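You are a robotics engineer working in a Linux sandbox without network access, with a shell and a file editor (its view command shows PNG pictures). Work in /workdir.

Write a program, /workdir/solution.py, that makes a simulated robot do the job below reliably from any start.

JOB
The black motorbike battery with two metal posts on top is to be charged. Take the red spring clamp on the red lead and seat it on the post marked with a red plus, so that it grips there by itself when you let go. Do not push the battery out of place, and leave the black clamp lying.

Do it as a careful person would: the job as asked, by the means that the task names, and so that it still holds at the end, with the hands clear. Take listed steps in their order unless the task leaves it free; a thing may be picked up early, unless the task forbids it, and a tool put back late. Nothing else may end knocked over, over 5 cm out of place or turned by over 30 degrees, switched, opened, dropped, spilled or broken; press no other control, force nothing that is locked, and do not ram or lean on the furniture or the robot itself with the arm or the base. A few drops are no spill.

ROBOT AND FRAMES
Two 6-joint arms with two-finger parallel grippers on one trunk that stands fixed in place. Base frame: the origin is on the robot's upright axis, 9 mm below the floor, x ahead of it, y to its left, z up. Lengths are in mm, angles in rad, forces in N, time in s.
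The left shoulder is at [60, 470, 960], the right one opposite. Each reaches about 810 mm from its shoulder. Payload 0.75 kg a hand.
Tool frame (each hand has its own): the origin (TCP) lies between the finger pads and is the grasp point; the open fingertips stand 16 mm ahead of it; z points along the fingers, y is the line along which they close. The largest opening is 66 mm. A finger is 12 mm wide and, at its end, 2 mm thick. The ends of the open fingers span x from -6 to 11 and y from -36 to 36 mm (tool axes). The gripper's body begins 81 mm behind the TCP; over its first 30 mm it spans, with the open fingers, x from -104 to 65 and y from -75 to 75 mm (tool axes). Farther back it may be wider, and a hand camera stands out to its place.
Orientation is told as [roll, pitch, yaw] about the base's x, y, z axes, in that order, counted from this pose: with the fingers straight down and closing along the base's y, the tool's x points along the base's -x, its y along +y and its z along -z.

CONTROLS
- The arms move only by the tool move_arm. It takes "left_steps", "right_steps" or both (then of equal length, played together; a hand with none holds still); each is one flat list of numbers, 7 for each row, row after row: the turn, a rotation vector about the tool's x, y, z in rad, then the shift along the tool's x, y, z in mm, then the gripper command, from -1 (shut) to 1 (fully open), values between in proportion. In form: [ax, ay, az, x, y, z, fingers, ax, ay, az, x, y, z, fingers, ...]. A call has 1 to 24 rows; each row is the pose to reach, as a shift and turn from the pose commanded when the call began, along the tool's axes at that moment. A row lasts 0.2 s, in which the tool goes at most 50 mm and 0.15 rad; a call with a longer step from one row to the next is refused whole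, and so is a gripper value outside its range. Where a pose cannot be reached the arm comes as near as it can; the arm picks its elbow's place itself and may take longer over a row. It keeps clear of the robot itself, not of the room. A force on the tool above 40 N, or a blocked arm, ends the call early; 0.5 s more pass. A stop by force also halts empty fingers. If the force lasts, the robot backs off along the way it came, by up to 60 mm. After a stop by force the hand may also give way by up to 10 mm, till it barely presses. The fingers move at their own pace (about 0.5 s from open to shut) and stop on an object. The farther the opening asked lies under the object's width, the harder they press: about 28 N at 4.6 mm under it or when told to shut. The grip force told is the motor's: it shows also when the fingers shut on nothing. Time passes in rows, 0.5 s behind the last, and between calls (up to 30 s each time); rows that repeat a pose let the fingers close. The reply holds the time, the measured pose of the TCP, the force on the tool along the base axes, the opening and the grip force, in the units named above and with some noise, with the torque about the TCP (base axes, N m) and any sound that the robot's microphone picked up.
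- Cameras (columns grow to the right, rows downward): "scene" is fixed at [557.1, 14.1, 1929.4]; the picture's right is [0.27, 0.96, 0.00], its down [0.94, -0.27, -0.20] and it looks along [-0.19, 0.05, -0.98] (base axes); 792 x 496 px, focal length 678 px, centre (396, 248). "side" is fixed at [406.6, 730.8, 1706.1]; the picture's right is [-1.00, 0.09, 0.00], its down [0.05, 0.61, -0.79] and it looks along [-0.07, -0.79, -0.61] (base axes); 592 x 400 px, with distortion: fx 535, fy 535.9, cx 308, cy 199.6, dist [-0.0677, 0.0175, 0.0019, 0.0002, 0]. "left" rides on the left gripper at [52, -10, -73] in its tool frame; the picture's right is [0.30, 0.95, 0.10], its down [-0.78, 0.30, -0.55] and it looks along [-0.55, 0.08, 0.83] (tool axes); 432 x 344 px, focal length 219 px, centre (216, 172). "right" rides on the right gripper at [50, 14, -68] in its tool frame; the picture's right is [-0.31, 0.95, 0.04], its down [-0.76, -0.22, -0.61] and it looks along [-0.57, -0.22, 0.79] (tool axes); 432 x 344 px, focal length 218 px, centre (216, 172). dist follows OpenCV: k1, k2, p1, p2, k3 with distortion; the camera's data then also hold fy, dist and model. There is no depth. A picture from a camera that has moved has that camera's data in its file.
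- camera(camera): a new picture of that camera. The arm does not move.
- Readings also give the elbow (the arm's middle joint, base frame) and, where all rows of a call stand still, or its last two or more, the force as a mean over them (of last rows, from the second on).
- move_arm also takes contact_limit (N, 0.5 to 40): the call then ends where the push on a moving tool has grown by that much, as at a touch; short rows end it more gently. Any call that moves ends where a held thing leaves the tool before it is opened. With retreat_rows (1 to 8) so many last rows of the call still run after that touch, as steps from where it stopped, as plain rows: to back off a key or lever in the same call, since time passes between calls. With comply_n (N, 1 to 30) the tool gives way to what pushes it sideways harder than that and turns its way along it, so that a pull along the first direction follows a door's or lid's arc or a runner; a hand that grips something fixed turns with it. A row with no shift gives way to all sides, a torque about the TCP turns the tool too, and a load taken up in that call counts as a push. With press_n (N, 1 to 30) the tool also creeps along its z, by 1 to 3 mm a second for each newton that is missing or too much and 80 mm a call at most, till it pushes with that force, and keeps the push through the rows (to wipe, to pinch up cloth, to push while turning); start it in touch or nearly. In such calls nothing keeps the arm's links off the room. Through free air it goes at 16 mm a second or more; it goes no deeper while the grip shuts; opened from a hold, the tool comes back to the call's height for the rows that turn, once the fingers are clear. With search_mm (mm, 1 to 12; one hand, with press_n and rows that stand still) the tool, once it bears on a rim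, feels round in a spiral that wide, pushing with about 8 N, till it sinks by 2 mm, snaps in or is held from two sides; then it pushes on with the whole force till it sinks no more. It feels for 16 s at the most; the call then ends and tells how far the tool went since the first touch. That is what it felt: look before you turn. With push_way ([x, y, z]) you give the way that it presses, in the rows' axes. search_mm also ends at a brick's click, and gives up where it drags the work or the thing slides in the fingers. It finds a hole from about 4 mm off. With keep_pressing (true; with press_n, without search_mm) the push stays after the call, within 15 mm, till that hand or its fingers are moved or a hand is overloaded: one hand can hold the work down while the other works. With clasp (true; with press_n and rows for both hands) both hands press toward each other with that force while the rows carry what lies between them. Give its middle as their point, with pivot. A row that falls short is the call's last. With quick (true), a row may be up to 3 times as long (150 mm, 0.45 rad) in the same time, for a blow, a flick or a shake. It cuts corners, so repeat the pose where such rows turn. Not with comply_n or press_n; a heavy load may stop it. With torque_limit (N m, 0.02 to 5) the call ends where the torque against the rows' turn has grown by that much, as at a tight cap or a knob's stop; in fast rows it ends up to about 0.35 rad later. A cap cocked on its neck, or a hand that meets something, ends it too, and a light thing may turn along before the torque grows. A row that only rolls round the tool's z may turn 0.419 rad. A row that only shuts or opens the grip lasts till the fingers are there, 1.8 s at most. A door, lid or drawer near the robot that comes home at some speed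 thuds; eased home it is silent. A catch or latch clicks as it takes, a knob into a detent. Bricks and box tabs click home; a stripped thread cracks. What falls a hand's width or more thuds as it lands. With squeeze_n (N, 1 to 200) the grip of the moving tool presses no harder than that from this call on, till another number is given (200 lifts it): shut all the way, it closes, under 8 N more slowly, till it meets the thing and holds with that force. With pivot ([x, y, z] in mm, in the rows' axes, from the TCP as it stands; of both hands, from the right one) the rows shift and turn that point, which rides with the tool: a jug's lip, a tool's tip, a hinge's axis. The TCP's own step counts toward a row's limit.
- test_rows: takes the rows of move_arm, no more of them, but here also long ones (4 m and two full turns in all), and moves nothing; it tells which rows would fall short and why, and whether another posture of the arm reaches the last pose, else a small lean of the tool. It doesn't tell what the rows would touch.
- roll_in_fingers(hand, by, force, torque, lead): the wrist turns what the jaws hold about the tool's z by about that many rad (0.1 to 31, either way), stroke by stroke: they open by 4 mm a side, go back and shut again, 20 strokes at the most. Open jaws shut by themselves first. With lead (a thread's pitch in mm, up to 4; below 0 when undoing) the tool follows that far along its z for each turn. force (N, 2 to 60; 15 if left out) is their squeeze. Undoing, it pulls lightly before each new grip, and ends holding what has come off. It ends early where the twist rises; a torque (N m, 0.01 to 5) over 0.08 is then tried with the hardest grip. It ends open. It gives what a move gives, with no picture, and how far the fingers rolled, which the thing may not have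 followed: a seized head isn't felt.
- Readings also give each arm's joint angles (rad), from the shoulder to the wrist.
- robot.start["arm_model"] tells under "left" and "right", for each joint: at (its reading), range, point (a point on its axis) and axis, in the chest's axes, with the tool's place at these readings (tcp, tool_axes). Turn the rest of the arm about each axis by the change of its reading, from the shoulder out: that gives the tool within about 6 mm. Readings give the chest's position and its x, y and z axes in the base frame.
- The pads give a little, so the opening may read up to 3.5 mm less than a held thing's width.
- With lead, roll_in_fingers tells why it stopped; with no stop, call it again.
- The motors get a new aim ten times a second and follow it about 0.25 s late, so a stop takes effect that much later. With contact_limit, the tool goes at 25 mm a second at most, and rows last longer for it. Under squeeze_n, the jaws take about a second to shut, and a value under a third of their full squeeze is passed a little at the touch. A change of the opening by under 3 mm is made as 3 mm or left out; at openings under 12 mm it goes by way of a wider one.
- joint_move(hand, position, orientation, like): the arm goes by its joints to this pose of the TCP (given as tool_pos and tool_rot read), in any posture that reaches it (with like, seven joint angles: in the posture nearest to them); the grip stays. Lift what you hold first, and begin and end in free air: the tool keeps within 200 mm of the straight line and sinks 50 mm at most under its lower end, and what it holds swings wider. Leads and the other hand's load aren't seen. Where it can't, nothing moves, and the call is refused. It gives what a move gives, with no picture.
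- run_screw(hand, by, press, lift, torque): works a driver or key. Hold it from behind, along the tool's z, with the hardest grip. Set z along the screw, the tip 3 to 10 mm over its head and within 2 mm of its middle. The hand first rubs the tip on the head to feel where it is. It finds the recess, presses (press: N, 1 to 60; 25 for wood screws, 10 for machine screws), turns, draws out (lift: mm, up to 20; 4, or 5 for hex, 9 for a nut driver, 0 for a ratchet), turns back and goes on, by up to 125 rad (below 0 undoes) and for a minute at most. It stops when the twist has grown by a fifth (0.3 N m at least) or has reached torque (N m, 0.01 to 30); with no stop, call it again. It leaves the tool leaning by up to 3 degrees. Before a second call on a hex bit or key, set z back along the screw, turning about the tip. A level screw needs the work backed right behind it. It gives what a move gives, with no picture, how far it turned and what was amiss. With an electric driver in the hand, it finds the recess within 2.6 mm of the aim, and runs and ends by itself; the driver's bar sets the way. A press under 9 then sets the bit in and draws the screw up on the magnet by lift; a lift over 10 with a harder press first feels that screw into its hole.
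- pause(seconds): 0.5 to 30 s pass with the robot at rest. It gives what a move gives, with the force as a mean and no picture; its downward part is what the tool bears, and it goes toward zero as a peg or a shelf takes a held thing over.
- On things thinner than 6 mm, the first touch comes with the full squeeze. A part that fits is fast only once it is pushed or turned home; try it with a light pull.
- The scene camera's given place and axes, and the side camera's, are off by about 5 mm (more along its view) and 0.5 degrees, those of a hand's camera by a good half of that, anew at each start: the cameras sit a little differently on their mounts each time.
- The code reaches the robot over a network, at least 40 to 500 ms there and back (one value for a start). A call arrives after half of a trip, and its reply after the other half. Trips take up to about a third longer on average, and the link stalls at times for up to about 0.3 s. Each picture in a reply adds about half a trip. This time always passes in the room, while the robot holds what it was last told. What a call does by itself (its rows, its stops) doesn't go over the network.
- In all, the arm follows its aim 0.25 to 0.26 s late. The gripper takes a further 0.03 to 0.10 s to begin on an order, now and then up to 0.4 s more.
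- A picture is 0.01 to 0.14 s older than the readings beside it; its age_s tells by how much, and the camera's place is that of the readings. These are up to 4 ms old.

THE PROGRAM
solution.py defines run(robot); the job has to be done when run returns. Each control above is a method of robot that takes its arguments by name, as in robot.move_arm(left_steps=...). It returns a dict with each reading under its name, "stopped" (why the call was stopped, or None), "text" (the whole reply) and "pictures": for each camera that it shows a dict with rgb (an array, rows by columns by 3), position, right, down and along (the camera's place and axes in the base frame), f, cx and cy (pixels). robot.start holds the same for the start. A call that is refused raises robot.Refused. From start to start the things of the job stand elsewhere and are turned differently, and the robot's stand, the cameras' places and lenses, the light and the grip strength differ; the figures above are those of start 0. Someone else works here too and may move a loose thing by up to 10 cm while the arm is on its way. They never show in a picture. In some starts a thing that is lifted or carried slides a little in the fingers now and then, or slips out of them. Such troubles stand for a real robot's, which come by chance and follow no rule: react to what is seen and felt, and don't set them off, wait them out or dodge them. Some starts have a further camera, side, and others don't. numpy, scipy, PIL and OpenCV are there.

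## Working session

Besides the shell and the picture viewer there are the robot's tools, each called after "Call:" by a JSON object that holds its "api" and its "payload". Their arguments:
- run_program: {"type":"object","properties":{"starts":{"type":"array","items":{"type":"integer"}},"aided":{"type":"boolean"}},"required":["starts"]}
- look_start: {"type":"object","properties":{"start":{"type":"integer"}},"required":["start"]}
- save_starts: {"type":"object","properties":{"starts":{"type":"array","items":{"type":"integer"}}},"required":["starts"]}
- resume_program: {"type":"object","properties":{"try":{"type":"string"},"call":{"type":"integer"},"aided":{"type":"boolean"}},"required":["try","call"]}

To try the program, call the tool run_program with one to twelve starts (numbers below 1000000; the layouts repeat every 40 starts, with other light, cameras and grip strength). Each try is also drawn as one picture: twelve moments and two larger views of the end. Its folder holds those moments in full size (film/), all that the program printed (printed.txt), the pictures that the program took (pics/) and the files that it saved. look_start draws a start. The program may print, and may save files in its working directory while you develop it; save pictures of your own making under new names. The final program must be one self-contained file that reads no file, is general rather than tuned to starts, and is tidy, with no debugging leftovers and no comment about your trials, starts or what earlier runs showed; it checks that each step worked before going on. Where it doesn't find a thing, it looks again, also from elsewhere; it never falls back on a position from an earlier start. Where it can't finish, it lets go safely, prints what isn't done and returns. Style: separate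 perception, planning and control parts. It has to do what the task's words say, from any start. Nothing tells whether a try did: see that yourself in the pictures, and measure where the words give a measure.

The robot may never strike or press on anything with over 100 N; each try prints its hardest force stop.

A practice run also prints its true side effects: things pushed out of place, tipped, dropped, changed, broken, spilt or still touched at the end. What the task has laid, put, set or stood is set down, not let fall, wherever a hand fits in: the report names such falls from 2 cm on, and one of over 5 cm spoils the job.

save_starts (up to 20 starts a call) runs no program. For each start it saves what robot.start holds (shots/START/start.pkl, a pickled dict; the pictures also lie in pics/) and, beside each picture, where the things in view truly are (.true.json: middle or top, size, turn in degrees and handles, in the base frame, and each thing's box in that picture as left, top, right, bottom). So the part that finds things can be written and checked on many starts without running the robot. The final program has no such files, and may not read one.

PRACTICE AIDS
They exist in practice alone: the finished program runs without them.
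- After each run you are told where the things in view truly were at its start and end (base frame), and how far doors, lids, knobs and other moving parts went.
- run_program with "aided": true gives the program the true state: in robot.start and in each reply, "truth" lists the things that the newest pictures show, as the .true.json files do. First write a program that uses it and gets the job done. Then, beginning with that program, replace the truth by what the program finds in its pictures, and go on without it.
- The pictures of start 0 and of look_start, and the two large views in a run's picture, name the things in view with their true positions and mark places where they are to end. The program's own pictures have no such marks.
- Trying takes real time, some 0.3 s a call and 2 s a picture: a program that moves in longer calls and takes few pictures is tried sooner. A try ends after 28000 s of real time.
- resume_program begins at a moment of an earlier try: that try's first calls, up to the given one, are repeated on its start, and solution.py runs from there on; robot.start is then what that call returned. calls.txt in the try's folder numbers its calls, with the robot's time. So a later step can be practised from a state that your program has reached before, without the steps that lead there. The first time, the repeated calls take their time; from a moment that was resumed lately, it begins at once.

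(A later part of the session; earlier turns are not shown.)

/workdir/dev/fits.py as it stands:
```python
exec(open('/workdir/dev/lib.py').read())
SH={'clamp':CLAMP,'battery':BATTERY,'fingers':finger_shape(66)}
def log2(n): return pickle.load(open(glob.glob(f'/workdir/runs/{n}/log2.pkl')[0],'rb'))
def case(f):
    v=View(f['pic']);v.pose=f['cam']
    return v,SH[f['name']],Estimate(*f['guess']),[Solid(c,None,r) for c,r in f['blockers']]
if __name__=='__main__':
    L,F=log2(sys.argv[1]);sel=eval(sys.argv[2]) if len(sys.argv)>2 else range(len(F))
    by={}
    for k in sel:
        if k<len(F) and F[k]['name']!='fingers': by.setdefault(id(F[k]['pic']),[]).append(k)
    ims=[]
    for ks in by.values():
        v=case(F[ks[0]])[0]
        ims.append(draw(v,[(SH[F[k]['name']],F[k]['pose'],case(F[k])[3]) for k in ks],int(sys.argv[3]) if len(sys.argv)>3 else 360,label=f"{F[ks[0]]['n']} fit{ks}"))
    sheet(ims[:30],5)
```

```bash
cd /workdir && head -95 runs/015_start3/printed.txt | cut -c1-150; echo; head -130 runs/015_start2/printed.txt | grep -v ' fit' | cut -c1-170 | sed -n 18,75p; python dev/fits.py 015_start3
```

```text
      fit0 fingers [ 272.8  100.2 1147.3] d [ 1.6  3.8 -1.4] [-0.5  0.1  0.2] S [0.83]
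      fit1 fingers [ 255.  -136.6 1147.7] d [ 2.6 -2.3 -1.5] [0.4 0.3 0.1] S [0.95]
1 l park>travel 5.5 [302.2, 472.6, 1171.8] e,w 1.32 1.953 F [11.27, -0.77, 10.69] gap 66.0  
2 r park>travel 10.4 [304.6, -472.6, 1171.3] e,w 1.32 1.943 F [12.44, 0.78, 10.23] gap 66.0  
3 cam scene ([475.0, -102.0, 938.0], 159.0, 0)
      fit2 battery [ 474.3 -109.2  988.4] d [ -3.3   3.2 -11.6] [ 1.9 -0.3  0.7] S [0.66 0.85 1.   0.95]
      fit3 clamp [296.5 124.8 880. ] d [2.7 1.  2. ] [ 2.  -0.7 -1.9] S [0.88 0.94]
      fit4 clamp [405.1 125.4 879.6] d [ 2.1 -0.3 -0.9] [-2.6  0.3 -0.2] S [0.5  0.19]
      fit5 clamp [312.3 161.4 878.9] d [1.6 0.7 1.7] [-0.2 -0.4  0.2] S [0.31 0.15]
[('left', np.float64(0.08207201416262072), Grasp(on_jaw=True, tilt=np.float64(0.22499999999999998), lean=np.float64(0.0))), ('right', np.float64(4.002
4 l pick_up>travel 18.2 [309.2, 128.9, 1040.0] e,w 1.02 1.761 F [-11.55, 13.14, -6.31] gap 66.0  
5 cam left ([475.0, -102.0, 938.0], 159.0, 0)
      fit6 fingers [ 308.   132.6 1041.7] d [ 1.6  3.7 -1.4] [-0.5  0.1  0.2] S [0.94]
      fit7 clamp [288.4 126.1 885.6] d [ 5.6  3.7 -0.9] [ 3.3 -1.6 -2.4] S [0.92 0.93]
      fit8 clamp [399.3 117.4 878.2] d [-1.9 -4.8 -0.8] [-5.1 -0.2  0.2] S [0.21 0.44]
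      fit9 clamp [304.5 165.4 879.9] d [0.  0.7 1.8] [-0.  -0.1  0.2] S [0.05 0.11]
6 l attempt>pick_up>set_opening 20.4 [309.2, 128.5, 1039.9] e,w 1.02 1.759 F [-9.72, 12.05, -4.5] gap 42.0  
7 l pick_up>settle 23.1 [304.2, 127.1, 968.3] e,w 1.25 1.52 F [3.4, -1.3, 5.3] gap 42.0  
8 cam left ([475.0, -102.0, 938.0], 159.0, 0)
      fit10 clamp [290.  128.  884.6] d [-0.8 -1.8  1.8] [ 0.6  0.3 -0.6] S [0.97 0.93]
miss [77.54  5.85 -6.94]
9 l pick_up>settle 25.5 [303.2, 128.4, 914.6] e,w 1.36 1.375 F [-2.1, 2.4, 2.6] gap 42.0  
10 cam left ([475.0, -102.0, 938.0], 159.0, 0)
      fit11 clamp [290.9 129.2 883.6] d [-0.9 -1.2  1.1] [0.3 0.5 0.2] S [0.94 0.88]
miss [25.02  3.27 -4.09]
11 l pick_up>settle 28.0 [305.3, 131.3, 891.0] e,w 1.4 1.306 F [2.5, -2.2, 5.8] gap 42.0  
12 cam left ([475.0, -102.0, 938.0], 159.0, 0)
      fit12 clamp [291.5 129.9 883. ] d [-0.5 -0.7  0.7] [ 0.1  0.4 -0.1] S [0.95 0.87]
miss [ 1.89  0.32 -0.35]
13 l attempt>pick_up>set_opening 29.9 [305.3, 131.4, 890.5] e,w 1.4 1.302 F [4.92, -3.57, 7.39] gap 21.1  
14 cam left ([475.0, -102.0, 938.0], 159.0, 0)
      fit13 clamp [291.6 130.4 880.2] d [-2.3 -0.5  0.4] [-0.4  1.4  3.4] S [0.75 0.52]
held tip [-3.89  1.03  5.78] [-0.   -0.26 -0.06] 0.6931238248724148
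15 l seat>travel 32.7 [309.3, 124.9, 976.7] e,w 1.22 1.532 F [-1.6, 1.6, -0.1] gap 0.0 stopped in row 5 (left hand): the held thing left the tool; the
Setback: the left arm: stopped in row 5 (left hand): the held thing left the tool; the commanded pose is now the measured one
16 l run>let_go>set_opening 34.5 [309.4, 124.9, 976.7] e,w 1.22 1.532 F [-2.05, 1.94, -0.47] gap 65.8  
17 l run>let_go 37.3 [328.2, 131.3, 1066.2] e,w 0.9 1.838 F [-15.2, 14.5, -10.6] gap 65.8  
18 l park>travel 42.6 [303.7, 472.1, 1172.2] e,w 1.32 1.944 F [11.23, -0.88, 9.01] gap 65.8  
19 cam scene ([475.0, -102.0, 938.0], 159.0, 0)
      fit14 battery [ 474.5 -109.7  986.8] d [ -3.6   3.6 -13.2] [ 3.4 -0.4  0.5] S [0.66 0.85 1.   0.85]
      fit15 clamp [296.9 118.  877.6] d [ 1.8 -2.8  0.2] [-2.9  0.2 -0.8] S [0.94 0.93]
      fit16 clamp [405.8 121.9 879.2] d [ 3.3 -0.8 -1.6] [-1.7  1.2  0.5] S [0.75 0.23]
      fit17 clamp [311.  157.4 875.1] d [-0.7  1.  -0.3] [ 0.5  0.2 -0.3] S [0.31 0.22]
[('left', np.float64(0.08343637654308791), Grasp(on_jaw=True, tilt=np.float64(0.22499999999999998), lean=np.float64(0.0))), ('right', np.float64(3.338
20 l pick_up>travel 50.5 [309.2, 124.0, 1036.2] e,w 1.02 1.744 F [-10.68, 12.98, -5.64] gap 65.8  
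21 cam left ([475.0, -102.0, 938.0], 159.0, 0)
      fit18 clamp [289.1 120.1 886.3] d [ 8.7 -2.1 -0.6] [-2.3 -1.8 -1.3] S [0.88 0.92]
      fit19 clamp [401.  114.9 874.6] d [-3.1 -2.9 -1.8] [-3.6  0.3  0.9] S [0.21 0.42]
      fit20 clamp [305.5 160.3 883.9] d [ 6.2  1.3 -1.1] [1.8 1.7 0.5] S [0.13 0.17]
22 l attempt>pick_up>set_opening 52.6 [309.1, 123.6, 1036.2] e,w 1.02 1.742 F [-9.17, 11.8, -4.19] gap 41.8  
23 l pick_up>settle 55.4 [303.6, 121.5, 961.1] e,w 1.23 1.522 F [2.1, -0.6, 5.0] gap 41.8  
24 cam left ([475.0, -102.0, 938.0], 159.0, 0)
      fit21 clamp [290.9 121.9 884.7] d [-1.3 -1.7  2.1] [ 0.5  0.2 -0.8] S [0.94 0.93]
miss [69.84  4.47 -8.13]
25 l pick_up>settle 57.9 [303.7, 123.5, 914.9] e,w 1.34 1.372 F [2.6, -3.6, 5.3] gap 41.8  
26 cam left ([475.0, -102.0, 938.0], 159.0, 0)
      fit22 clamp [291.9 123.5 883.6] d [-0.9 -1.5  1.2] [ 0.2  0.7 -0.4] S [0.96 0.92]
miss [24.96  2.47 -4.5 ]
27 l pick_up>settle 60.3 [306.3, 125.8, 890.8] e,w 1.39 1.295 F [0.9, -0.6, 4.0] gap 41.8  
28 cam left ([475.0, -102.0, 938.0], 159.0, 0)
      fit23 clamp [292.3 123.8 883.2] d [-0.3 -0.2  0.5] [0.1 0.3 0.1] S [0.95 0.86]
miss [ 1.56  0.37 -0.23]
29 l attempt>pick_up>set_opening 62.2 [305.8, 125.9, 890.0] e,w 1.39 1.295 F [-2.64, 3.71, 3.02] gap 21.1  
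30 cam left ([475.0, -102.0, 938.0], 159.0, 0)
      fit24 clamp [292.4 124.7 880.4] d [-2.1 -0.4  0.4] [-0.3  1.4  3.6] S [0.8  0.56]
held tip [-4.41  1.05  5.84] [-0.   -0.25 -0.07] 0.7181036798280956
31 l seat>travel 65.4 [306.6, 125.6, 1046.5] e,w 0.99 1.787 F [0.03, 0.54, -8.68] gap 21.1  
32 cam left ([337.0, 129.0, 1034.0], -84.0, 95) ([475.0, -102.0, 938.0], 159.0, 0)
      fit25 clamp [ 292.7  124.6 1037.1] d [-0.1 -0.2 -0.1] [-0.7  1.8  2.5] S [0.83 0.69]
held tip [-4.42  1.35  5.87] [ 0.   -0.29 -0.11] 0.758442480942481
seat cost 0.0987842815332675 0.0
33 l seat>travel 69.6 [393.9, -67.0, 1095.4] e,w 0.51 1.176 F [-11.42, 24.28, -10.38] gap 20.9  
34 cam left ([416.0, -78.0, 1116.0], -116.0, 38) ([475.0, -102.0, 938.0], 159.0, 0)
      fit26 clamp [ 394.4  -69.3 1079.1] d [0.  0.2 0.3] [ 0.4 -4.3 -1.2] S [0.88 0.88]
held tip [-4.05  1.06  5.85] [-0.01 -0.21 -0.09] 0.7966751918158568
      fit27 battery [ 473.5 -102.9  988.3] d [ 4.  -0.4  1.5] [ 1.9 -0.8  1.1] S [0.49 0.97 1.   1.  ]
35 l seat>settle 73.2 [391.1, -68.6, 1056.2] e,w 1.03 0.759 F [1.4, -3.1, 5.7] gap 20.9  
36 cam left ([404.0, -79.0, 1085.0], -116.0, 18) ([475.0, -102.0, 938.0], 159.0, 0)
      fit28 clamp [ 395.7  -71.7 1040.9] d [ 1.5  0.3 -0.1] [ 0.5 -1.6  0.9] S [0.78 0.64]
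held tip [-5.38  0.87  6.05] [-0.02 -0.18 -0.1 ] 0.736044776119403
      fit29 battery [476.  -98.2 987.2] d [-0.6 -5.3 -1. ] [-0.2 -0.1  0.5] S [0.64 0.97 1.   1.  ]
37 l seat>settle 77.0 [411.3, -73.9, 1039.3] e,w 1.17 0.688 F [2.7, -2.1, 4.6] gap 20.9  
38 cam left ([415.0, -84.0, 1072.0], -117.0, 3) ([475.0, -102.0, 938.0], 159.0, 0)
      fit30 clamp [ 418.2  -78.3 1026.4] d [ 1.   0.2 -0.2] [ 0.3 -0.9  1. ] S [0.87 0.62]
held tip [-6.3   0.86  6.3 ] [-0.02 -0.17 -0.12] 0.7678167420814479
      fit31 battery [477.6 -95.8 987.6] d [-0.7 -2.8  0.5] [-0.3 -0.1  0.1] S [0.84 0.89 1.   1.  ]
39 l seat>settle 80.1 [422.0, -70.9, 1025.7] e,w 1.21 0.688 F [0.9, -1.7, 3.3] gap 20.9  
40 l seat>settle 83.3 [420.0, -72.8, 1028.3] e,w 1.21 0.691 F [1.7, -3.5, 3.5] gap 20.9  
41 cam left ([422.0, -83.0, 1061.0], -118.0, 1) ([475.0, -102.0, 938.0], 159.0, 0)
      fit32 clamp [ 427.5  -75.6 1015.7] d [ 0.6 -1.2 -0.2] [-1.5  0.  -1.4] S [0.91 0.68]
held tip [-6.96  1.7   6.53] [ 0.   -0.17 -0.1 ] 0.778322440087146
      fit33 battery [479.5 -95.  988. ] d [-1.5 -1.3  0.5] [-0.1  0.   0.3] S [0.98 0.84 1.   1.  ]
42 l seat>settle 86.7 [422.4, -73.0, 1019.6] e,w 1.19 0.731 F [1.9, 0.2, 4.7] gap 20.9  
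43 l seat>settle 90.0 [420.2, -72.6, 1024.8] e,w 1.19 0.721 F [2.6, -1.1, 4.1] gap 20.9  
44 l seat>settle 93.0 [422.3, -72.7, 1022.5] e,w 1.19 0.723 F [2.3, -3.0, 5.3] gap 20.9  

held tip [-5.81  0.13  5.03] [-0.04 -0.26  0.  ] 0.7870403111739745
14 l seat>travel 28.3 [385.7, 137.1, 1077.3] e,w 0.52 2.025 F [-16.6, 12.4, -8.9] gap 21.1  
15 cam left ([419.0, 140.0, 1064.0], -88.0, 96) ([487.0, 5.0, 954.0], -174.0, 0)
held tip [-5.68  0.37  5.11] [-0.02 -0.23 -0.01] 0.7286458333333333
seat cost 0.11257098001670982 4.886921905584122
16 l seat>travel 33.7 [410.2, 66.1, 1103.6] e,w 1.15 0.998 F [17.55, -13.51, 6.32] gap 21.1  
17 cam left ([417.0, 41.0, 1114.0], -165.0, 39) ([487.0, 5.0, 954.0], -174.0, 0)
held tip [-7.55 -0.63  5.32] [-0.04 -0.21 -0.  ] 0.753015350877193
18 l seat>settle 37.6 [424.0, 34.1, 1087.1] e,w 1.4 0.62 F [2.7, -0.4, 6.8] gap 21.1  
19 cam left ([421.0, 12.0, 1105.0], -167.0, 18) ([487.0, 5.0, 954.0], -174.0, 0)
held tip [-7.78 -0.67  5.37] [-0.04 -0.2  -0.01] 0.7359649122807017
20 l seat>settle 40.9 [438.1, 17.5, 1066.5] e,w 1.51 0.546 F [2.2, -1.5, 5.8] gap 21.1  
21 cam left ([430.0, -2.0, 1091.0], -164.0, 4) ([487.0, 5.0, 954.0], -174.0, 0)
held tip [-7.83 -0.12  5.43] [-0.04 -0.19 -0.04] 0.7734229189996267
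22 l seat>settle 44.1 [440.4, 14.8, 1051.7] e,w 1.53 0.618 F [1.0, -0.6, 4.4] gap 21.1  
23 cam left ([431.0, -3.0, 1077.0], -166.0, 1) ([487.0, 5.0, 954.0], -174.0, 0)
held tip [-8.18 -0.05  5.64] [-0.03 -0.18 -0.06] 0.7504199328107504
24 l seat>settle 47.4 [438.6, 13.8, 1045.1] e,w 1.56 0.665 F [2.5, -2.6, 6.3] gap 21.1  
25 l seat>settle 50.4 [437.0, 13.8, 1046.1] e,w 1.57 0.661 F [2.1, -1.6, 5.6] gap 21.1  
26 cam left ([426.0, -3.0, 1073.0], -166.0, 3) ([487.0, 5.0, 954.0], -174.0, 0)
held tip [-8.43 -0.07  5.75] [-0.04 -0.18 -0.06] 0.7415080253826054
seat miss [-0.26  1.26  4.51]
27 l seat>settle 53.8 [438.0, 14.2, 1047.3] e,w 1.56 0.661 F [1.2, -2.5, 6.1] gap 21.1  
28 l seat>settle 56.8 [438.7, 14.4, 1045.7] e,w 1.57 0.663 F [2.2, -1.0, 5.7] gap 21.1  
29 l seat>settle 59.8 [438.5, 14.5, 1047.3] e,w 1.56 0.656 F [1.4, -1.2, 5.7] gap 21.1  
30 cam left ([427.0, -3.0, 1074.0], -166.0, 2) ([487.0, 5.0, 954.0], -174.0, 0)
held tip [-8.47 -0.16  5.74] [-0.04 -0.18 -0.06] 0.7565322881672265
seat miss [-0.09 -0.15  5.57]
31 l seat>press 62.6 [438.8, 13.3, 1038.4] e,w 1.57 0.672 F [1.42, -0.18, 12.73] gap 21.1  
32 l seat>press 65.0 [438.8, 12.9, 1037.7] e,w 1.57 0.668 F [3.44, -0.89, 20.15] gap 21.1  
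33 l seat>press 67.4 [439.1, 12.8, 1037.2] e,w 1.57 0.665 F [1.56, -0.55, 27.79] gap 21.1  
34 l seat>press 69.7 [439.2, 12.5, 1036.9] e,w 1.57 0.661 F [-5.01, 4.58, 33.79] gap 21.1  
RESULT (0, 0, 0) 23.012570769852683 [-5.01  4.58 33.79] 
35 cam left ([427.0, -6.0, 1065.0], -165.0, 2) ([487.0, 5.0, 954.0], -174.0, 0)
36 l seat>press 75.0 [437.9, 13.1, 1038.1] e,w 1.57 0.672 F [-0.3, -1.21, 3.02] gap 21.1  
37 l seat>settle 78.2 [437.6, 14.3, 1045.8] e,w 1.57 0.667 F [0.2, -0.9, 5.1] gap 21.1  
38 cam left ([426.0, -5.0, 1073.0], -166.0, 3) ([487.0, 5.0, 954.0], -174.0, 0)
held tip [-8.15  0.05  5.41] [-0.02 -0.13 -0.06] 0.7453256302521009
seat miss [1.27 0.31 5.68]
39 l seat>settle 81.5 [438.8, 14.3, 1045.2] e,w 1.58 0.712 F [2.3, -2.4, 6.6] gap 21.1  
40 l seat>settle 84.5 [438.6, 13.7, 1044.3] e,w 1.58 0.714 F [2.7, -1.9, 6.3] gap 21.1  
41 cam left ([427.0, -4.0, 1073.0], -165.0, 2) ([487.0, 5.0, 954.0], -174.0, 0)
held tip [-7.03  0.36  5.13] [-0.01 -0.14 -0.06] 0.766310826656244
seat miss [0.11 1.35 2.99]
42 l seat>settle 87.8 [440.4, 14.2, 1046.2] e,w 1.57 0.717 F [1.5, -2.6, 5.7] gap 21.1  
43 cam left ([429.0, -3.0, 1074.0], -166.0, 2) ([487.0, 5.0, 954.0], -174.0, 0)
held tip [-6.39  0.38  4.89] [-0.   -0.15 -0.05] 0.7502612330198537
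seat miss [ 0.51 -1.41  4.96]
44 l seat>settle 91.0 [438.2, 12.8, 1045.2] e,w 1.57 0.691 F [-0.1, -0.6, 4.4] gap 21.1  
45 l seat>settle 94.0 [440.5, 12.0, 1046.4] e,w 1.56 0.689 F [1.6, 0.1, 5.7] gap 21.1  
46 l seat>settle 97.0 [439.5, 13.5, 1046.8] e,w 1.57 0.693 F [0.4, -0.2, 4.2] gap 21.1  
47 l seat>settle 100.0 [438.5, 12.8, 1046.8] e,w 1.57 0.686 F [2.9, -1.0, 6.1] gap 21.1  
48 cam left ([428.0, -5.0, 1075.0], -165.0, 1) ([487.0, 5.0, 954.0], -174.0, 0)
held tip [-6.6   0.25  5.05] [-0.01 -0.15 -0.05] 0.7560265577119509
seat miss [1.67 1.37 6.83]
49 l seat>press 103.1 [439.1, 11.3, 1037.3] e,w 1.57 0.702 F [-6.42, 6.71, 14.07] gap 21.1  
50 l seat>press 105.5 [439.8, 11.0, 1036.7] e,w 1.57 0.696 F [-5.95, 8.49, 20.5] gap 21.1  
51 l seat>press 107.9 [440.0, 10.8, 1036.4] e,w 1.57 0.695 F [-6.6, 8.22, 29.93] gap 21.1  
```

View /tmp/a.png

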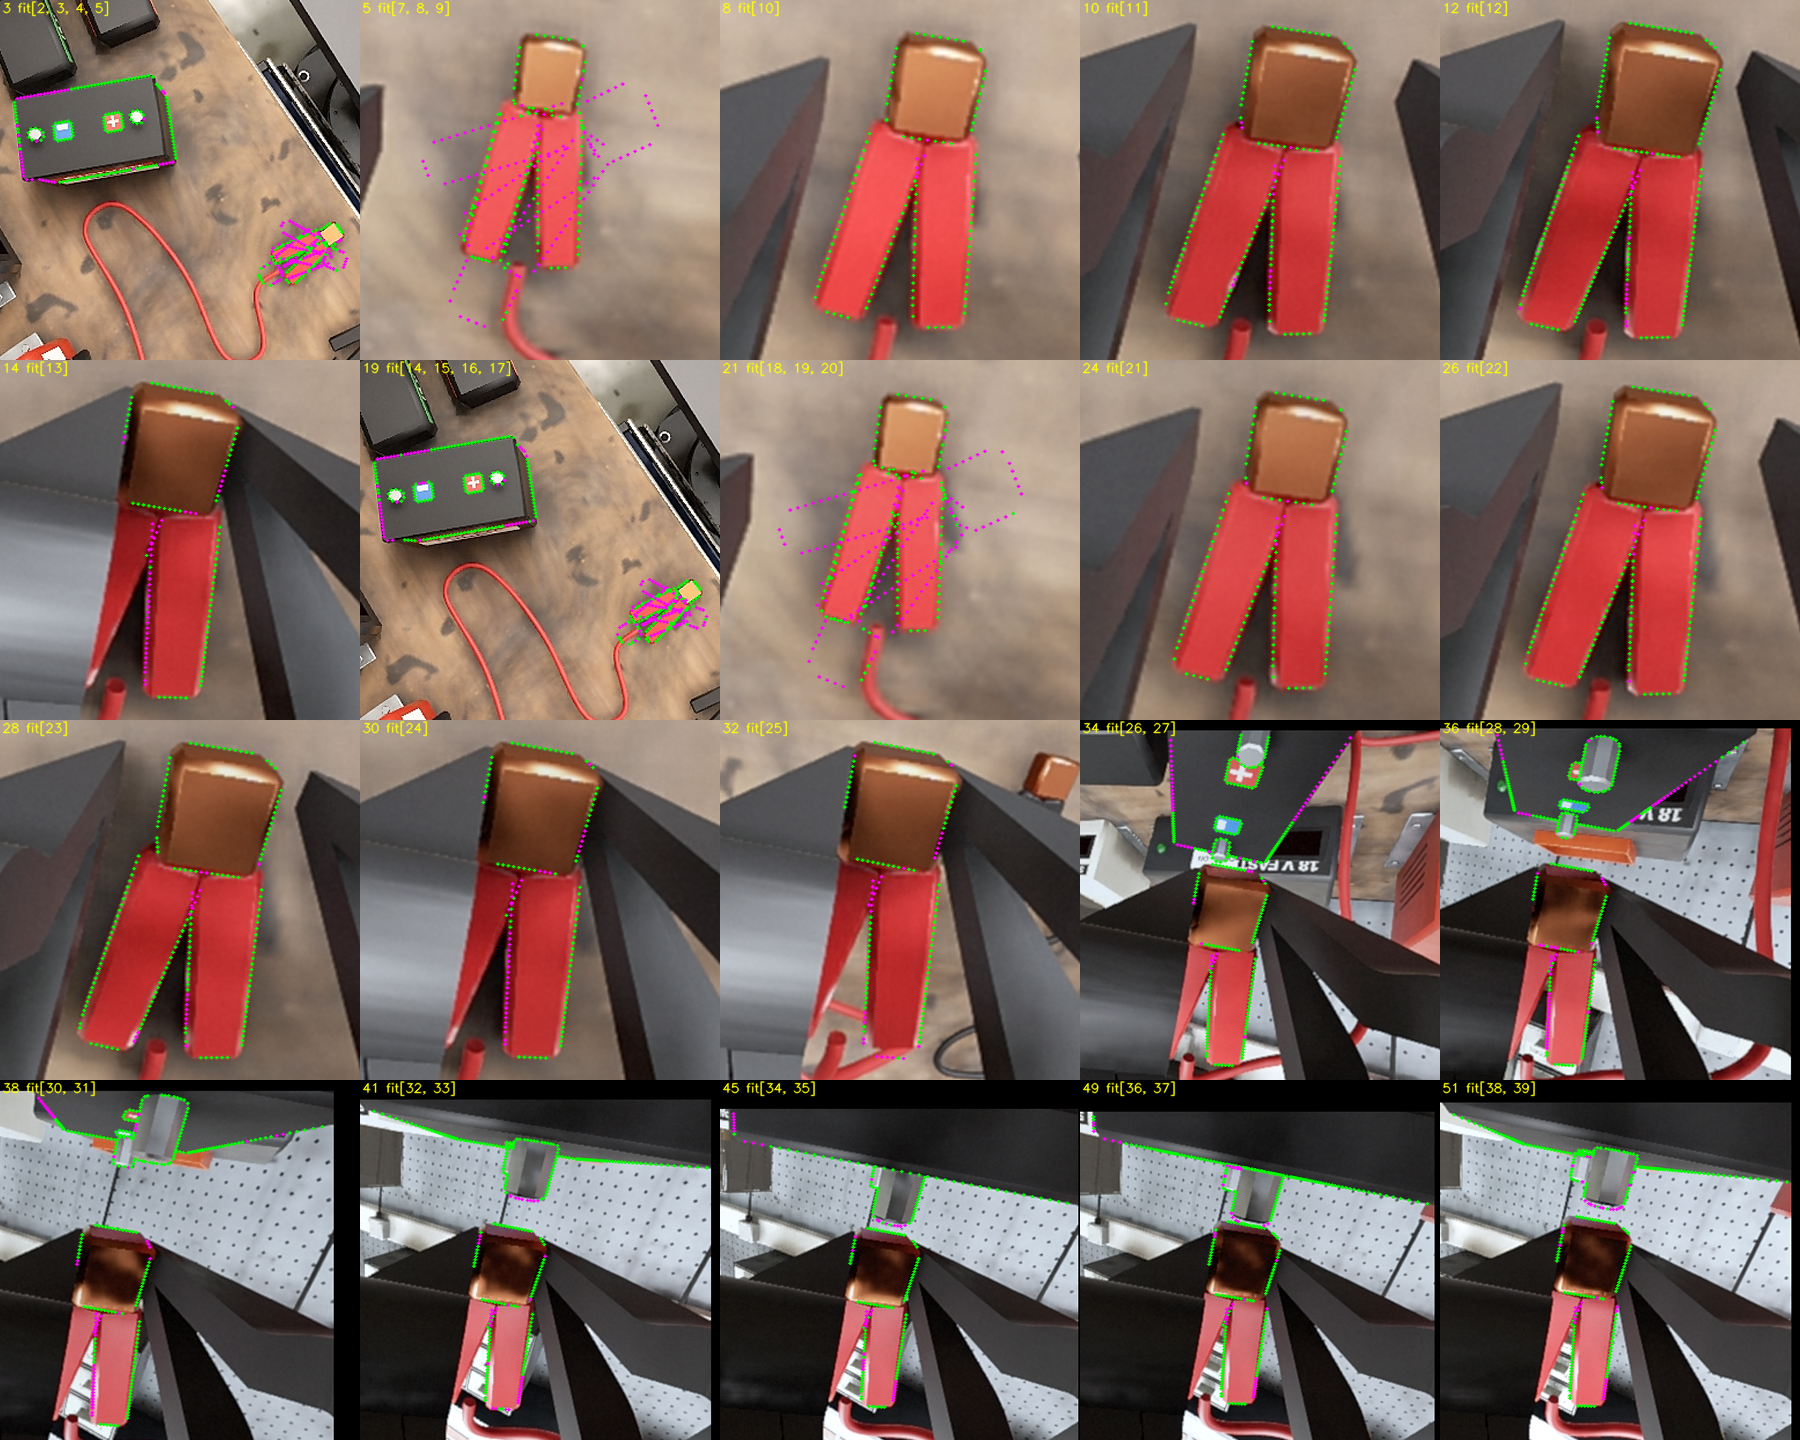

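```bash
cd /workdir && ls && wc -l src/* dev/* && cat build.sh && cat src/10_geometry.py src/20_shapes.py
```

```text
__pycache__
build.sh
dev
pics
runs
shots
solution.py
src
start0
  109 src/10_geometry.py
   73 src/20_shapes.py
  193 src/30_fit.py
  125 src/35_find.py
  177 src/50_plan.py
   97 src/70_control.py
  170 src/90_job.py
   14 dev/an1.py
   14 dev/an2.py
   59 dev/base.py
   23 dev/cal_b.py
   15 dev/cal_b2.py
   29 dev/cal_c.py
   17 dev/cal_c2.py
   15 dev/cal_f.py
   16 dev/cal_f2.py
   21 dev/e1.py
   11 dev/e2.py
    9 dev/e3.py
   19 dev/e4.py
   12 dev/e5.py
   19 dev/e6.py
   19 dev/e7.py
   14 dev/err.py
   16 dev/fits.py
   22 dev/hand_m.py
   68 dev/kin.py
   56 dev/lib.py
    1 dev/model.py
   19 dev/mont.py
   21 dev/t_find.py
    9 dev/t_find2.py
   16 dev/t_plan.py
   13 dev/t_plan2.py
    7 dev/t_plan3.py
   38 dev/tail.py
 1556 total
#!/bin/sh
cd /workdir
cat src/[0-9]*.py > solution.py
for f in "$@"; do cat dev/$f.py >> solution.py; done
python -m py_compile solution.py
"""Seat the red charging clamp on the plus post of the motorbike battery.

The hand takes the lying clamp by its copper jaw, stands it upright over the post, lines the
two up in its own camera and pushes until the clamp snaps on.
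Lengths are in mm, angles in rad, forces in N; a pose is a 4 x 4 matrix.
"""
import itertools
from dataclasses import dataclass
from functools import lru_cache

import cv2
import numpy as np
from scipy.spatial import ConvexHull
from scipy.spatial.transform import Rotation

# ==================================================================================================
# Geometry
# ==================================================================================================

X, Y, Z = np.eye(3)
FINGERS_DOWN = np.diag([-1.0, 1.0, -1.0])


def norm(vectors):
    return np.linalg.norm(vectors, axis=-1)


def unit(vectors):
    return vectors / np.maximum(norm(vectors), 1e-9)[..., None]


def turn(vector):
    return Rotation.from_rotvec(vector).as_matrix()


def turn_vector(matrix):
    return Rotation.from_matrix(matrix[:3, :3]).as_rotvec()


def angle_between(a, b):
    return np.arccos(np.clip(unit(a) @ unit(b), -1, 1))


def heading(vector):
    return np.arctan2(vector[1], vector[0])


def pose(axes=np.eye(3), place=(0, 0, 0)):
    matrix = np.eye(4)
    matrix[:3, :3], matrix[:3, 3] = axes, place
    return matrix


def inverse(matrix):
    return pose(matrix[:3, :3].T, -matrix[:3, :3].T @ matrix[:3, 3])


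def moved(matrix, points):
    return np.asarray(points, float) @ matrix[:3, :3].T + matrix[:3, 3]


def shifted(matrix, by):
    return pose(matrix[:3, :3], matrix[:3, 3] + by)


def grid(*values):
    return np.array(list(itertools.product(*values)), float)


def box(size, middle=(0, 0, 0), axes=np.eye(3)):
    return moved(pose(axes, middle), grid(*[(-s / 2, s / 2) for s in size]))


class Solid:
    """A convex part: the hull of some corners, grown by a rounding radius."""

    def __init__(self, corners, finish=None, rounding=0.0):
        self.corners, self.finish, self.rounding = corners, finish, rounding
        hull = ConvexHull(corners)
        self.planes = hull.equations
        edges = [(face, other, *np.delete(hull.simplices[face], k))
                 for (face, k), other in np.ndenumerate(hull.neighbors)
                 if other > face and self.planes[face, :3] @ self.planes[other, :3] < 0.999]
        self.edge_faces, self.edge_ends = np.hsplit(np.array(edges), 2)

    def placed(self, where):
        return Solid(moved(where, self.corners), self.finish, self.rounding)

    def heights(self, points):
        return points @ self.planes[:, :3].T + self.planes[:, 3]

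    def distance(self, points):
        """A lower bound on each point's distance from the part, negative inside it."""
        return self.heights(points).max(axis=-1) - self.rounding

    def silhouette(self, eye):
        facing = (self.heights(eye) > 0)[self.edge_faces].sum(axis=1)
        return self.corners[self.edge_ends[facing == 1]]

    def hides(self, eye, points):
        """Whether the part lies on the line of sight to each point."""
        near = self.heights(eye) - self.rounding
        rise = self.heights(points) - self.rounding - near
        crossing = -near / np.where(rise == 0, 1e-9, rise)
        enters = np.where(rise < 0, crossing, 0).max(axis=-1)
        leaves = np.where(rise >= 0, crossing, 1).min(axis=-1)
        return enters < np.minimum(leaves, 1 - 1e-4)


# ==================================================================================================
# Shapes
# ==================================================================================================

# Clamp frame: origin on the jaw's end face, z towards the handles, y across them, x up as it lies.
JAW_THICKNESS, JAW_WIDTH, JAW_LENGTH = 18.0, 22.0, 24.5
LYING = turn(Y * (np.pi / 2 + 0.07)) @ turn(Z * np.pi)

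# Battery frame: origin in the middle of the lid, x towards the plus post, z up.
BATTERY_HEIGHT = 120.0
POST_TOP = np.array([53.9, 0.0, 16.0])

# Tool frame: origin between the pads, z along the fingers, y as they close, x to the camera's side.
FINGERTIP = np.array([3.3, 0.0, 16.2])
FULL_OPENING = 66.0


@dataclass(eq=False)
class Finish:
    """How a part looks: the change of red, green and blue on stepping out of it (all zero: any
    change), how much its outline counts, and its colour where that is a telling one."""
    step_out: tuple
    weight: float
    colour: str = None


COPPER = Finish((0, 0, 0), 1.0)
HANDLE = Finish((-1, 0.7, 0.3), 1.0, 'red')
CASE = Finish((0.4, 0.4, 0.2), 0.4)
POST = Finish((0, 0, 0), 1.5)
PLUS = Finish((-1, 0.2, 0.1), 2.0, 'red')
MINUS = Finish((0.3, 0, -1), 2.0, 'blue')
FINGER = Finish((0.6, 0.4, 0.2), 1.0)


def rounded_box(size, middle, finish, rounding, axes=np.eye(3)):
    return Solid(box(np.subtract(size, 2 * rounding), middle, axes), finish, rounding)


def clamp_shape():
    jaw = rounded_box((JAW_THICKNESS, JAW_WIDTH, JAW_LENGTH), Z * JAW_LENGTH / 2, COPPER, 3.0)
    handles = [rounded_box((9.6, 15.7, 61.0), (0, 11.0 * side, 54.2), HANDLE, 2.8,
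                           turn(-0.16 * side * X)) for side in (1, -1)]
    return [jaw, *handles]


def battery_shape():
    shape = [rounded_box((150, 87.3, 17.5), (0, 0, -8.75), CASE, 1.0),
             rounded_box((146.4, 83.7, 105), (0, 0, 52.5 - BATTERY_HEIGHT), CASE, 1.0)]
    post = np.array([[radius * np.cos(angle), radius * np.sin(angle), height]
                     for angle in np.arange(8) * np.pi / 4
                     for radius, height in ((6.7, 0), (6.7, 14.6), (5.2, 15.7))])
    for side, mark in ((1, PLUS), (-1, MINUS)):
        shape.append(Solid(post + side * POST_TOP[0] * X, POST))
        shape.append(Solid(box((19.1, 19.1, 0.1), (side * POST_TOP[0] / 2, 0, 0.6)), mark))
    return shape


def finger_shape(opening, rounding=0.0):
    """The two wedge-shaped fingers."""
    tip = grid((-1.8, 8.4), (0, 0.4), [FINGERTIP[2]])
    root = tip + 75 * grid((-0.302, 0.229), (0.07, 0.36), [-1])
    corners = np.vstack([tip, root]) + Y * opening / 2
    return [Solid(corners * (1, side, 1), FINGER, rounding) for side in (1, -1)]


def placed(shape, where):
    return [part.placed(where) for part in shape]


CLAMP, BATTERY = clamp_shape(), battery_shape()
```

```bash
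cd /workdir && cat src/30_fit.py src/35_find.py
```

```text
# ==================================================================================================
# Perception
# ==================================================================================================

CONVINCING = 0.55


class View:
    """A picture with its camera's lens and pose."""

    def __init__(self, picture):
        axes = np.array([picture['right'], picture['down'], picture['along']]).T
        self.pose = pose(turn(turn_vector(axes)), picture['position'])
        self.rgb = np.asarray(picture['rgb'], np.float32)
        self.size = np.array(self.rgb.shape[1::-1])
        self.focal = np.array([picture['f'], picture.get('fy', picture['f'])])
        self.centre = np.array([picture['cx'], picture['cy']]) - 0.5
        self.distortion = picture.get('dist', np.zeros(5))

    def distort(self, flat):
        k1, k2, p1, p2, k3 = self.distortion
        x, y = np.moveaxis(np.clip(flat, -1.5, 1.5), -1, 0)
        r2 = x * x + y * y
        radial = r2 * (k1 + r2 * (k2 + r2 * k3))
        return flat + np.stack([x * radial + 2 * p1 * x * y + p2 * (r2 + 2 * x * x),
                                y * radial + 2 * p2 * x * y + p1 * (r2 + 2 * y * y)], axis=-1)

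    def depth(self, points):
        return (points - self.pose[:3, 3]) @ self.pose[:3, 2]

    def project(self, points):
        local = moved(inverse(self.pose), points)
        flat = local[..., :2] / np.maximum(local[..., 2:], 1e-3)
        return self.distort(flat) * self.focal + self.centre

    def shows(self, points, blockers=(), margin=3):
        pixels = self.project(points)
        seen = np.all((pixels >= margin) & (pixels <= self.size - 1 - margin), axis=-1)
        seen &= self.depth(points) > 15
        for blocker in blockers:
            seen &= ~blocker.hides(self.pose[:3, 3], points)
        return seen

    def tint(self, colour):
        """How red or how blue each pixel is, from about 0 to 1."""
        r, g, b = cv2.split(cv2.GaussianBlur(self.rgb, (0, 0), 0.7))
        if colour == 'red':
            return (r - np.maximum(g, b) - np.maximum(g - b, 0)) / (r + 25)
        return (b - np.maximum(r, 0.8 * g)) / (b + 25)


def sample(image, pixels):
    return cv2.remap(image, pixels.astype(np.float32), None, cv2.INTER_LINEAR,
                     borderMode=cv2.BORDER_REPLICATE)


@dataclass
class Estimate:
    """A pose, its covariance (shift, then turn, in the thing's axes) and, for each finish,
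    the share of the outline in view that the picture bore out."""
    pose: np.ndarray
    covariance: np.ndarray
    support: dict = None

    def placed(self, where):
        return Estimate(where @ self.pose, self.covariance, self.support)

    def loosened(self, shift, angle, frame):
        """The estimate after an unknown small shift and turn of a frame that carries it."""
        local = inverse(self.pose) @ frame
        axes, lever = local[:3, :3], np.cross(np.eye(3), local[:3, 3])
        carry = np.block([[axes, lever @ axes], [0 * axes, axes]])
        return Estimate(self.pose, self.covariance + carry @ spread(shift, angle) @ carry.T)


def spread(shift, angle):
    return np.diag(np.concatenate([np.ones(3) * shift, np.ones(3) * angle]) ** 2)


def nudged(where, step):
    return where @ pose(turn(step[3:]), step[:3])


class Outline:
    """Points along the edges that a view should show of a shape at a given pose."""

    def __init__(self, view, shape, where, blockers=()):
        pieces = [self.trace(view, part, shape, where) for part in shape]
        points, normals = (np.concatenate(column) for column in zip(*pieces))
        parts = np.repeat(shape, [len(piece[0]) for piece in pieces])
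        places = moved(where, points)
        depths = view.depth(places)
        keep = view.shows(places, blockers)
        points, self.normals, parts = points[keep], normals[keep], parts[keep]
        bare = view.project(places[keep])
        rounding = np.array([part.rounding for part in parts]) * view.focal[0] / depths[keep]
        self.pixels = bare + self.normals * rounding[:, None]
        self.finishes = np.array([part.finish for part in parts])
        self.weights = np.array([finish.weight for finish in self.finishes])
        self.step_out = np.array([finish.step_out for finish in self.finishes], np.float32)
        self.motion = np.stack([(view.project(moved(nudged(where, step), points)) - bare) / 1e-4
                                for step in np.eye(6) * 1e-4], axis=-1)

    @staticmethod
    def trace(view, part, shape, where, spacing=3.0):
        """A part's edge points that stand out from the other parts, and their normals in the view."""
        eye = moved(inverse(where), view.pose[:3, 3])
        edges = part.silhouette(eye)
        ends = view.project(moved(where, edges))
        counts = np.minimum(norm(ends[:, 1] - ends[:, 0]) / spacing + 0.3, 40).astype(int)
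        edge = np.repeat(np.arange(len(edges)), counts)
        share = np.concatenate([np.zeros(0), *[(np.arange(n) + 0.8) / (n + 0.6) for n in counts]])
        along = edges[edge, 1] - edges[edge, 0]
        points = edges[edge, 0] + along * share[:, None]
        inward = unit(part.corners.mean(axis=0) - points)
        here, ahead, inside = (view.project(moved(where, points + 0.01 * step))
                               for step in (0, unit(along), inward))
        normals = unit((ahead - here)[:, ::-1] * [1, -1])
        normals *= np.where(np.sum(normals * (inside - here), axis=1) > 0, -1, 1)[:, None]
        lost = np.zeros(len(points), bool)
        for other in shape:
            if other is not part:
                beyond = 10 if other.finish is part.finish else 1
                lost |= other.hides(eye, eye + beyond * (points - eye))
        return points[~lost], normals[~lost]

    def contrast(self, change):
        """How strongly colour changes across the outline (..., point, rgb) look like its edge."""
        expected = np.maximum(np.sum(change * self.step_out, axis=-1), 0)
        return np.where(self.step_out.any(axis=1), expected, 0.6 * norm(change))

    def measure(self, view, reach):
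        """For each point, how far out the picture's edge lies (px), and whether there is one."""
        offsets = np.arange(-np.ceil(reach) - 1, np.ceil(reach) + 1.1, 0.5)
        across = self.pixels + offsets[:, None, None] * self.normals
        tangents = self.normals[:, ::-1] * [1, -1]
        profile = np.mean([sample(view.rgb, across + k * tangents) for k in (-1, 0, 1)], axis=0)
        contrast, offsets = self.contrast(profile[2:] - profile[:-2]), offsets[2:-2]
        before, middle, after = contrast[:-2], contrast[1:-1], contrast[2:]
        merit = np.sqrt(middle) * np.exp(-0.7 * (offsets[:, None] / reach) ** 2)
        merit *= (middle >= before) & (middle > after) & (middle > 4)
        best = merit.argmax(axis=0), np.arange(len(self.pixels))
        bend = np.maximum(2 * middle[best] - before[best] - after[best], 1e-6)
        fraction = np.clip((after[best] - before[best]) / (2 * bend), -0.5, 0.5)
        return offsets[best[0]] + 0.5 * fraction, merit[best] > 0


def search_pose(view, shape, guess, blockers=()):
    """The pose within a guess's spread whose outline lies best on the picture's edges."""
    random = np.random.default_rng(0)
    root = np.linalg.cholesky(guess.covariance)
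    outline = Outline(view, shape, guess.pose, blockers)
    if len(outline.pixels) < 10:
        return guess.pose
    trials = 1.2 * random.standard_normal((3000, 6))
    for blur, jitter in ((2.5, 0.4), (2.0, 0.25), (1.5, 0.15), (1.2, 0.08), (1.0, 0.04), (1.0, 0)):
        soft = cv2.GaussianBlur(view.rgb, (0, 0), blur)
        pixels = outline.pixels + np.einsum('pij,tj->tpi', outline.motion @ root, trials)
        step = blur * outline.normals
        contrast = outline.contrast(sample(soft, pixels + step) - sample(soft, pixels - step))
        score = contrast / (contrast + 30) @ outline.weights - 0.3 * np.sum(trials ** 2, axis=1)
        best = trials[np.argsort(-score)[:40]]
        trials = np.vstack([best, best.repeat(20, axis=0) + random.normal(0, jitter, (800, 6))])
    return nudged(guess.pose, root @ best[0])


def fit_pose(view, shape, guess, blockers=()):
    """Refine a guess by laying the shape's outline on the picture's edges."""
    where = search_pose(view, shape, guess, blockers)
    prior = np.linalg.inv(guess.covariance)
    support = {part.finish: 0.0 for part in shape}
    for reach in (3, 3, 2.5, 2, 2, 1.5, 1.5):
        outline = Outline(view, shape, where, blockers)
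        if len(outline.pixels) < 10:
            return Estimate(guess.pose, guess.covariance, support)
        offsets, found = outline.measure(view, reach)
        slopes = np.einsum('pi,pij->pj', outline.normals, outline.motion)
        change = inverse(guess.pose) @ where
        pull = prior @ np.concatenate([change[:3, 3], turn_vector(change)])
        step = np.zeros(6)
        for _ in range(4):
            misfit = (offsets - slopes @ step) / (0.3 * reach)
            weights = found * outline.weights / (1 + misfit ** 2)
            information = prior + (slopes.T * weights) @ slopes
            step = np.linalg.solve(information, slopes.T @ (weights * offsets) - pull)
        where = nudged(where, step)
    agrees = found & (np.abs(offsets - slopes @ step) < 1.0)
    for finish in support:
        own = outline.finishes == finish
        support[finish] = agrees[own].sum() / max(own.sum(), 6)
    return Estimate(where, np.linalg.inv(information), support)


def colour_matches(view, shape, resting, middle, radius, count=3, cell=2.5):
    """Poses near a point, on its level, at which the shape's red and blue parts suit the view."""
    steps = np.arange(-radius, radius, cell)
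    places = np.dstack(np.meshgrid(steps, steps, 0)) + middle
    pixels, seen = view.project(places), view.shows(places)
    tints = {colour: np.clip(sample(view.tint(colour), pixels), 0, 0.5) * seen
             for colour in {part.finish.colour for part in shape} - {None}}
    steps = np.arange(-40, 41) * cell
    window = np.dstack(np.meshgrid(steps, steps, 0))
    turns = [turn(Z * yaw) @ resting for yaw in np.arange(48) * np.pi / 24]
    best, best_turn = np.zeros(seen.shape), np.zeros(seen.shape, int)
    for index, axes in enumerate(turns):
        scores = []
        for colour, tint in tints.items():
            away = np.min([part.distance(window @ axes) for part in shape
                           if part.finish.colour == colour], axis=0)
            inside, around = away < 1.5, (away > 3) & (away < 12)
            scores.append(cv2.filter2D(tint, -1, inside / inside.sum() - around / around.sum(),
                                       borderType=cv2.BORDER_CONSTANT))
        score = np.min(scores, axis=0)
        best_turn[score > best] = index
        best = np.maximum(best, score)
    matches = []
    least = max(0.05, 0.6 * best.max())
    while len(matches) < count and best.max() > least:
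        peak = np.unravel_index(best.argmax(), best.shape)
        matches.append(pose(turns[best_turn[peak]], places[peak]))
        best[norm(places - places[peak]) < 40] = 0
    return matches


def likeness(view, shape, where, blockers=()):
    """From 0 to 1: how far each coloured finish has its colour inside its outline and not outside."""
    outline = Outline(view, shape, where, blockers)
    if len(outline.pixels) < 20:
        return 0.0
    step = outline.normals * np.clip(1.5 * view.focal[0] / abs(view.depth(where[:3, 3])), 1, 3)
    shares = []
    for finish in {part.finish for part in shape if part.finish.colour}:
        inside, outside = sample(view.tint(finish.colour), outline.pixels + [-step, 2 * step])
        own = outline.finishes == finish
        shares.append(np.sum(own & (inside > 0.1) & (outside < 0.6 * inside)) / max(own.sum(), 8))
    return min(shares)


def quality(view, shape, estimate, blockers=()):
    support = np.mean(list(estimate.support.values()))
    return (support + likeness(view, shape, estimate.pose, blockers)) / 2


def best_fit(view, shape, poses, depth_spread, turn_spread, blockers):
    """The best of the fits that begin at these poses, or None where none is convincing."""
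    best, bar = None, CONVINCING
    for where in poses:
        sight = np.append(unit(moved(inverse(where), view.pose[:3, 3])) * depth_spread, 0 * X)
        guess = Estimate(where, spread(2.5, turn_spread) + np.outer(sight, sight))
        estimate = fit_pose(view, shape, guess, blockers)
        merit = quality(view, shape, estimate, blockers)
        if merit > bar:
            best, bar = estimate, merit
    return best


def find_battery(view, middle, radius, slant=0.02, blockers=()):
    """Look for the battery with its lid about level with a point; the view may be off by slant."""
    poses = colour_matches(view, BATTERY, np.eye(3), middle, radius)
    depth_spread = 0.035 * norm(middle - view.pose[:3, 3]) + 100 * slant
    return best_fit(view, BATTERY, poses, depth_spread, (slant, slant, 0.06), blockers)


def find_clamp(view, middle, radius, blockers=()):
    """Look for the red clamp lying about level with a point."""
    poses = colour_matches(view, CLAMP, LYING, middle, radius)
    return best_fit(view, CLAMP, poses, 12, 0.06, blockers)


class HandCamera:
    """A hand's camera. How it sits on its bracket is taken from the look of the open fingers."""

    def __init__(self, robot, arm):
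        self.robot, self.arm = robot, arm
        view = View(robot.start['pictures'][arm.side])
        self.given_mount = self.mount = inverse(arm.tool) @ view.pose
        self.trust = 0.5
        self.calibrate(view, arm.tool)

    def calibrate(self, view, tool):
        fingers = fit_pose(view, finger_shape(self.arm.opening), Estimate(tool, spread(3, 0.005)))
        if fingers.support[FINGER] > self.trust:
            self.trust, self.mount = fingers.support[FINGER], inverse(fingers.pose) @ view.pose

    def look(self):
        """A new view, the tool's pose in it and the fingers that stand in its way."""
        view = take_view(self.robot, self.arm.side)
        tool = view.pose @ inverse(self.given_mount)
        if self.trust < 0.9 and self.arm.opening > FULL_OPENING - 3:
            self.calibrate(view, tool)
        view.pose = tool @ self.mount
        return view, tool, placed(finger_shape(self.arm.opening, 0.5), tool)


def take_view(robot, camera):
    return View(robot.camera(camera=camera)['pictures'][camera])


class Track:
    """A thing at rest, followed through a hand's views. The arm's readings drift against the
    room as it moves, so the thing's pose is kept as the latest readings would have it."""

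    def __init__(self, shape, estimate, tool):
        self.shape, self.estimate, self.tool = shape, estimate, tool

    @property
    def pose(self):
        return self.estimate.pose

    def update(self, view, tool, blockers):
        step = inverse(self.tool) @ tool
        way, swing = norm(step[:3, 3]), norm(turn_vector(step))
        guess = self.estimate.loosened(0.8 + 0.04 * way + 5 * swing,
                                       0.006 + 0.0001 * way + 0.04 * swing, tool)
        self.estimate, self.tool = fit_pose(view, self.shape, guess, blockers), tool
        return self.estimate
```

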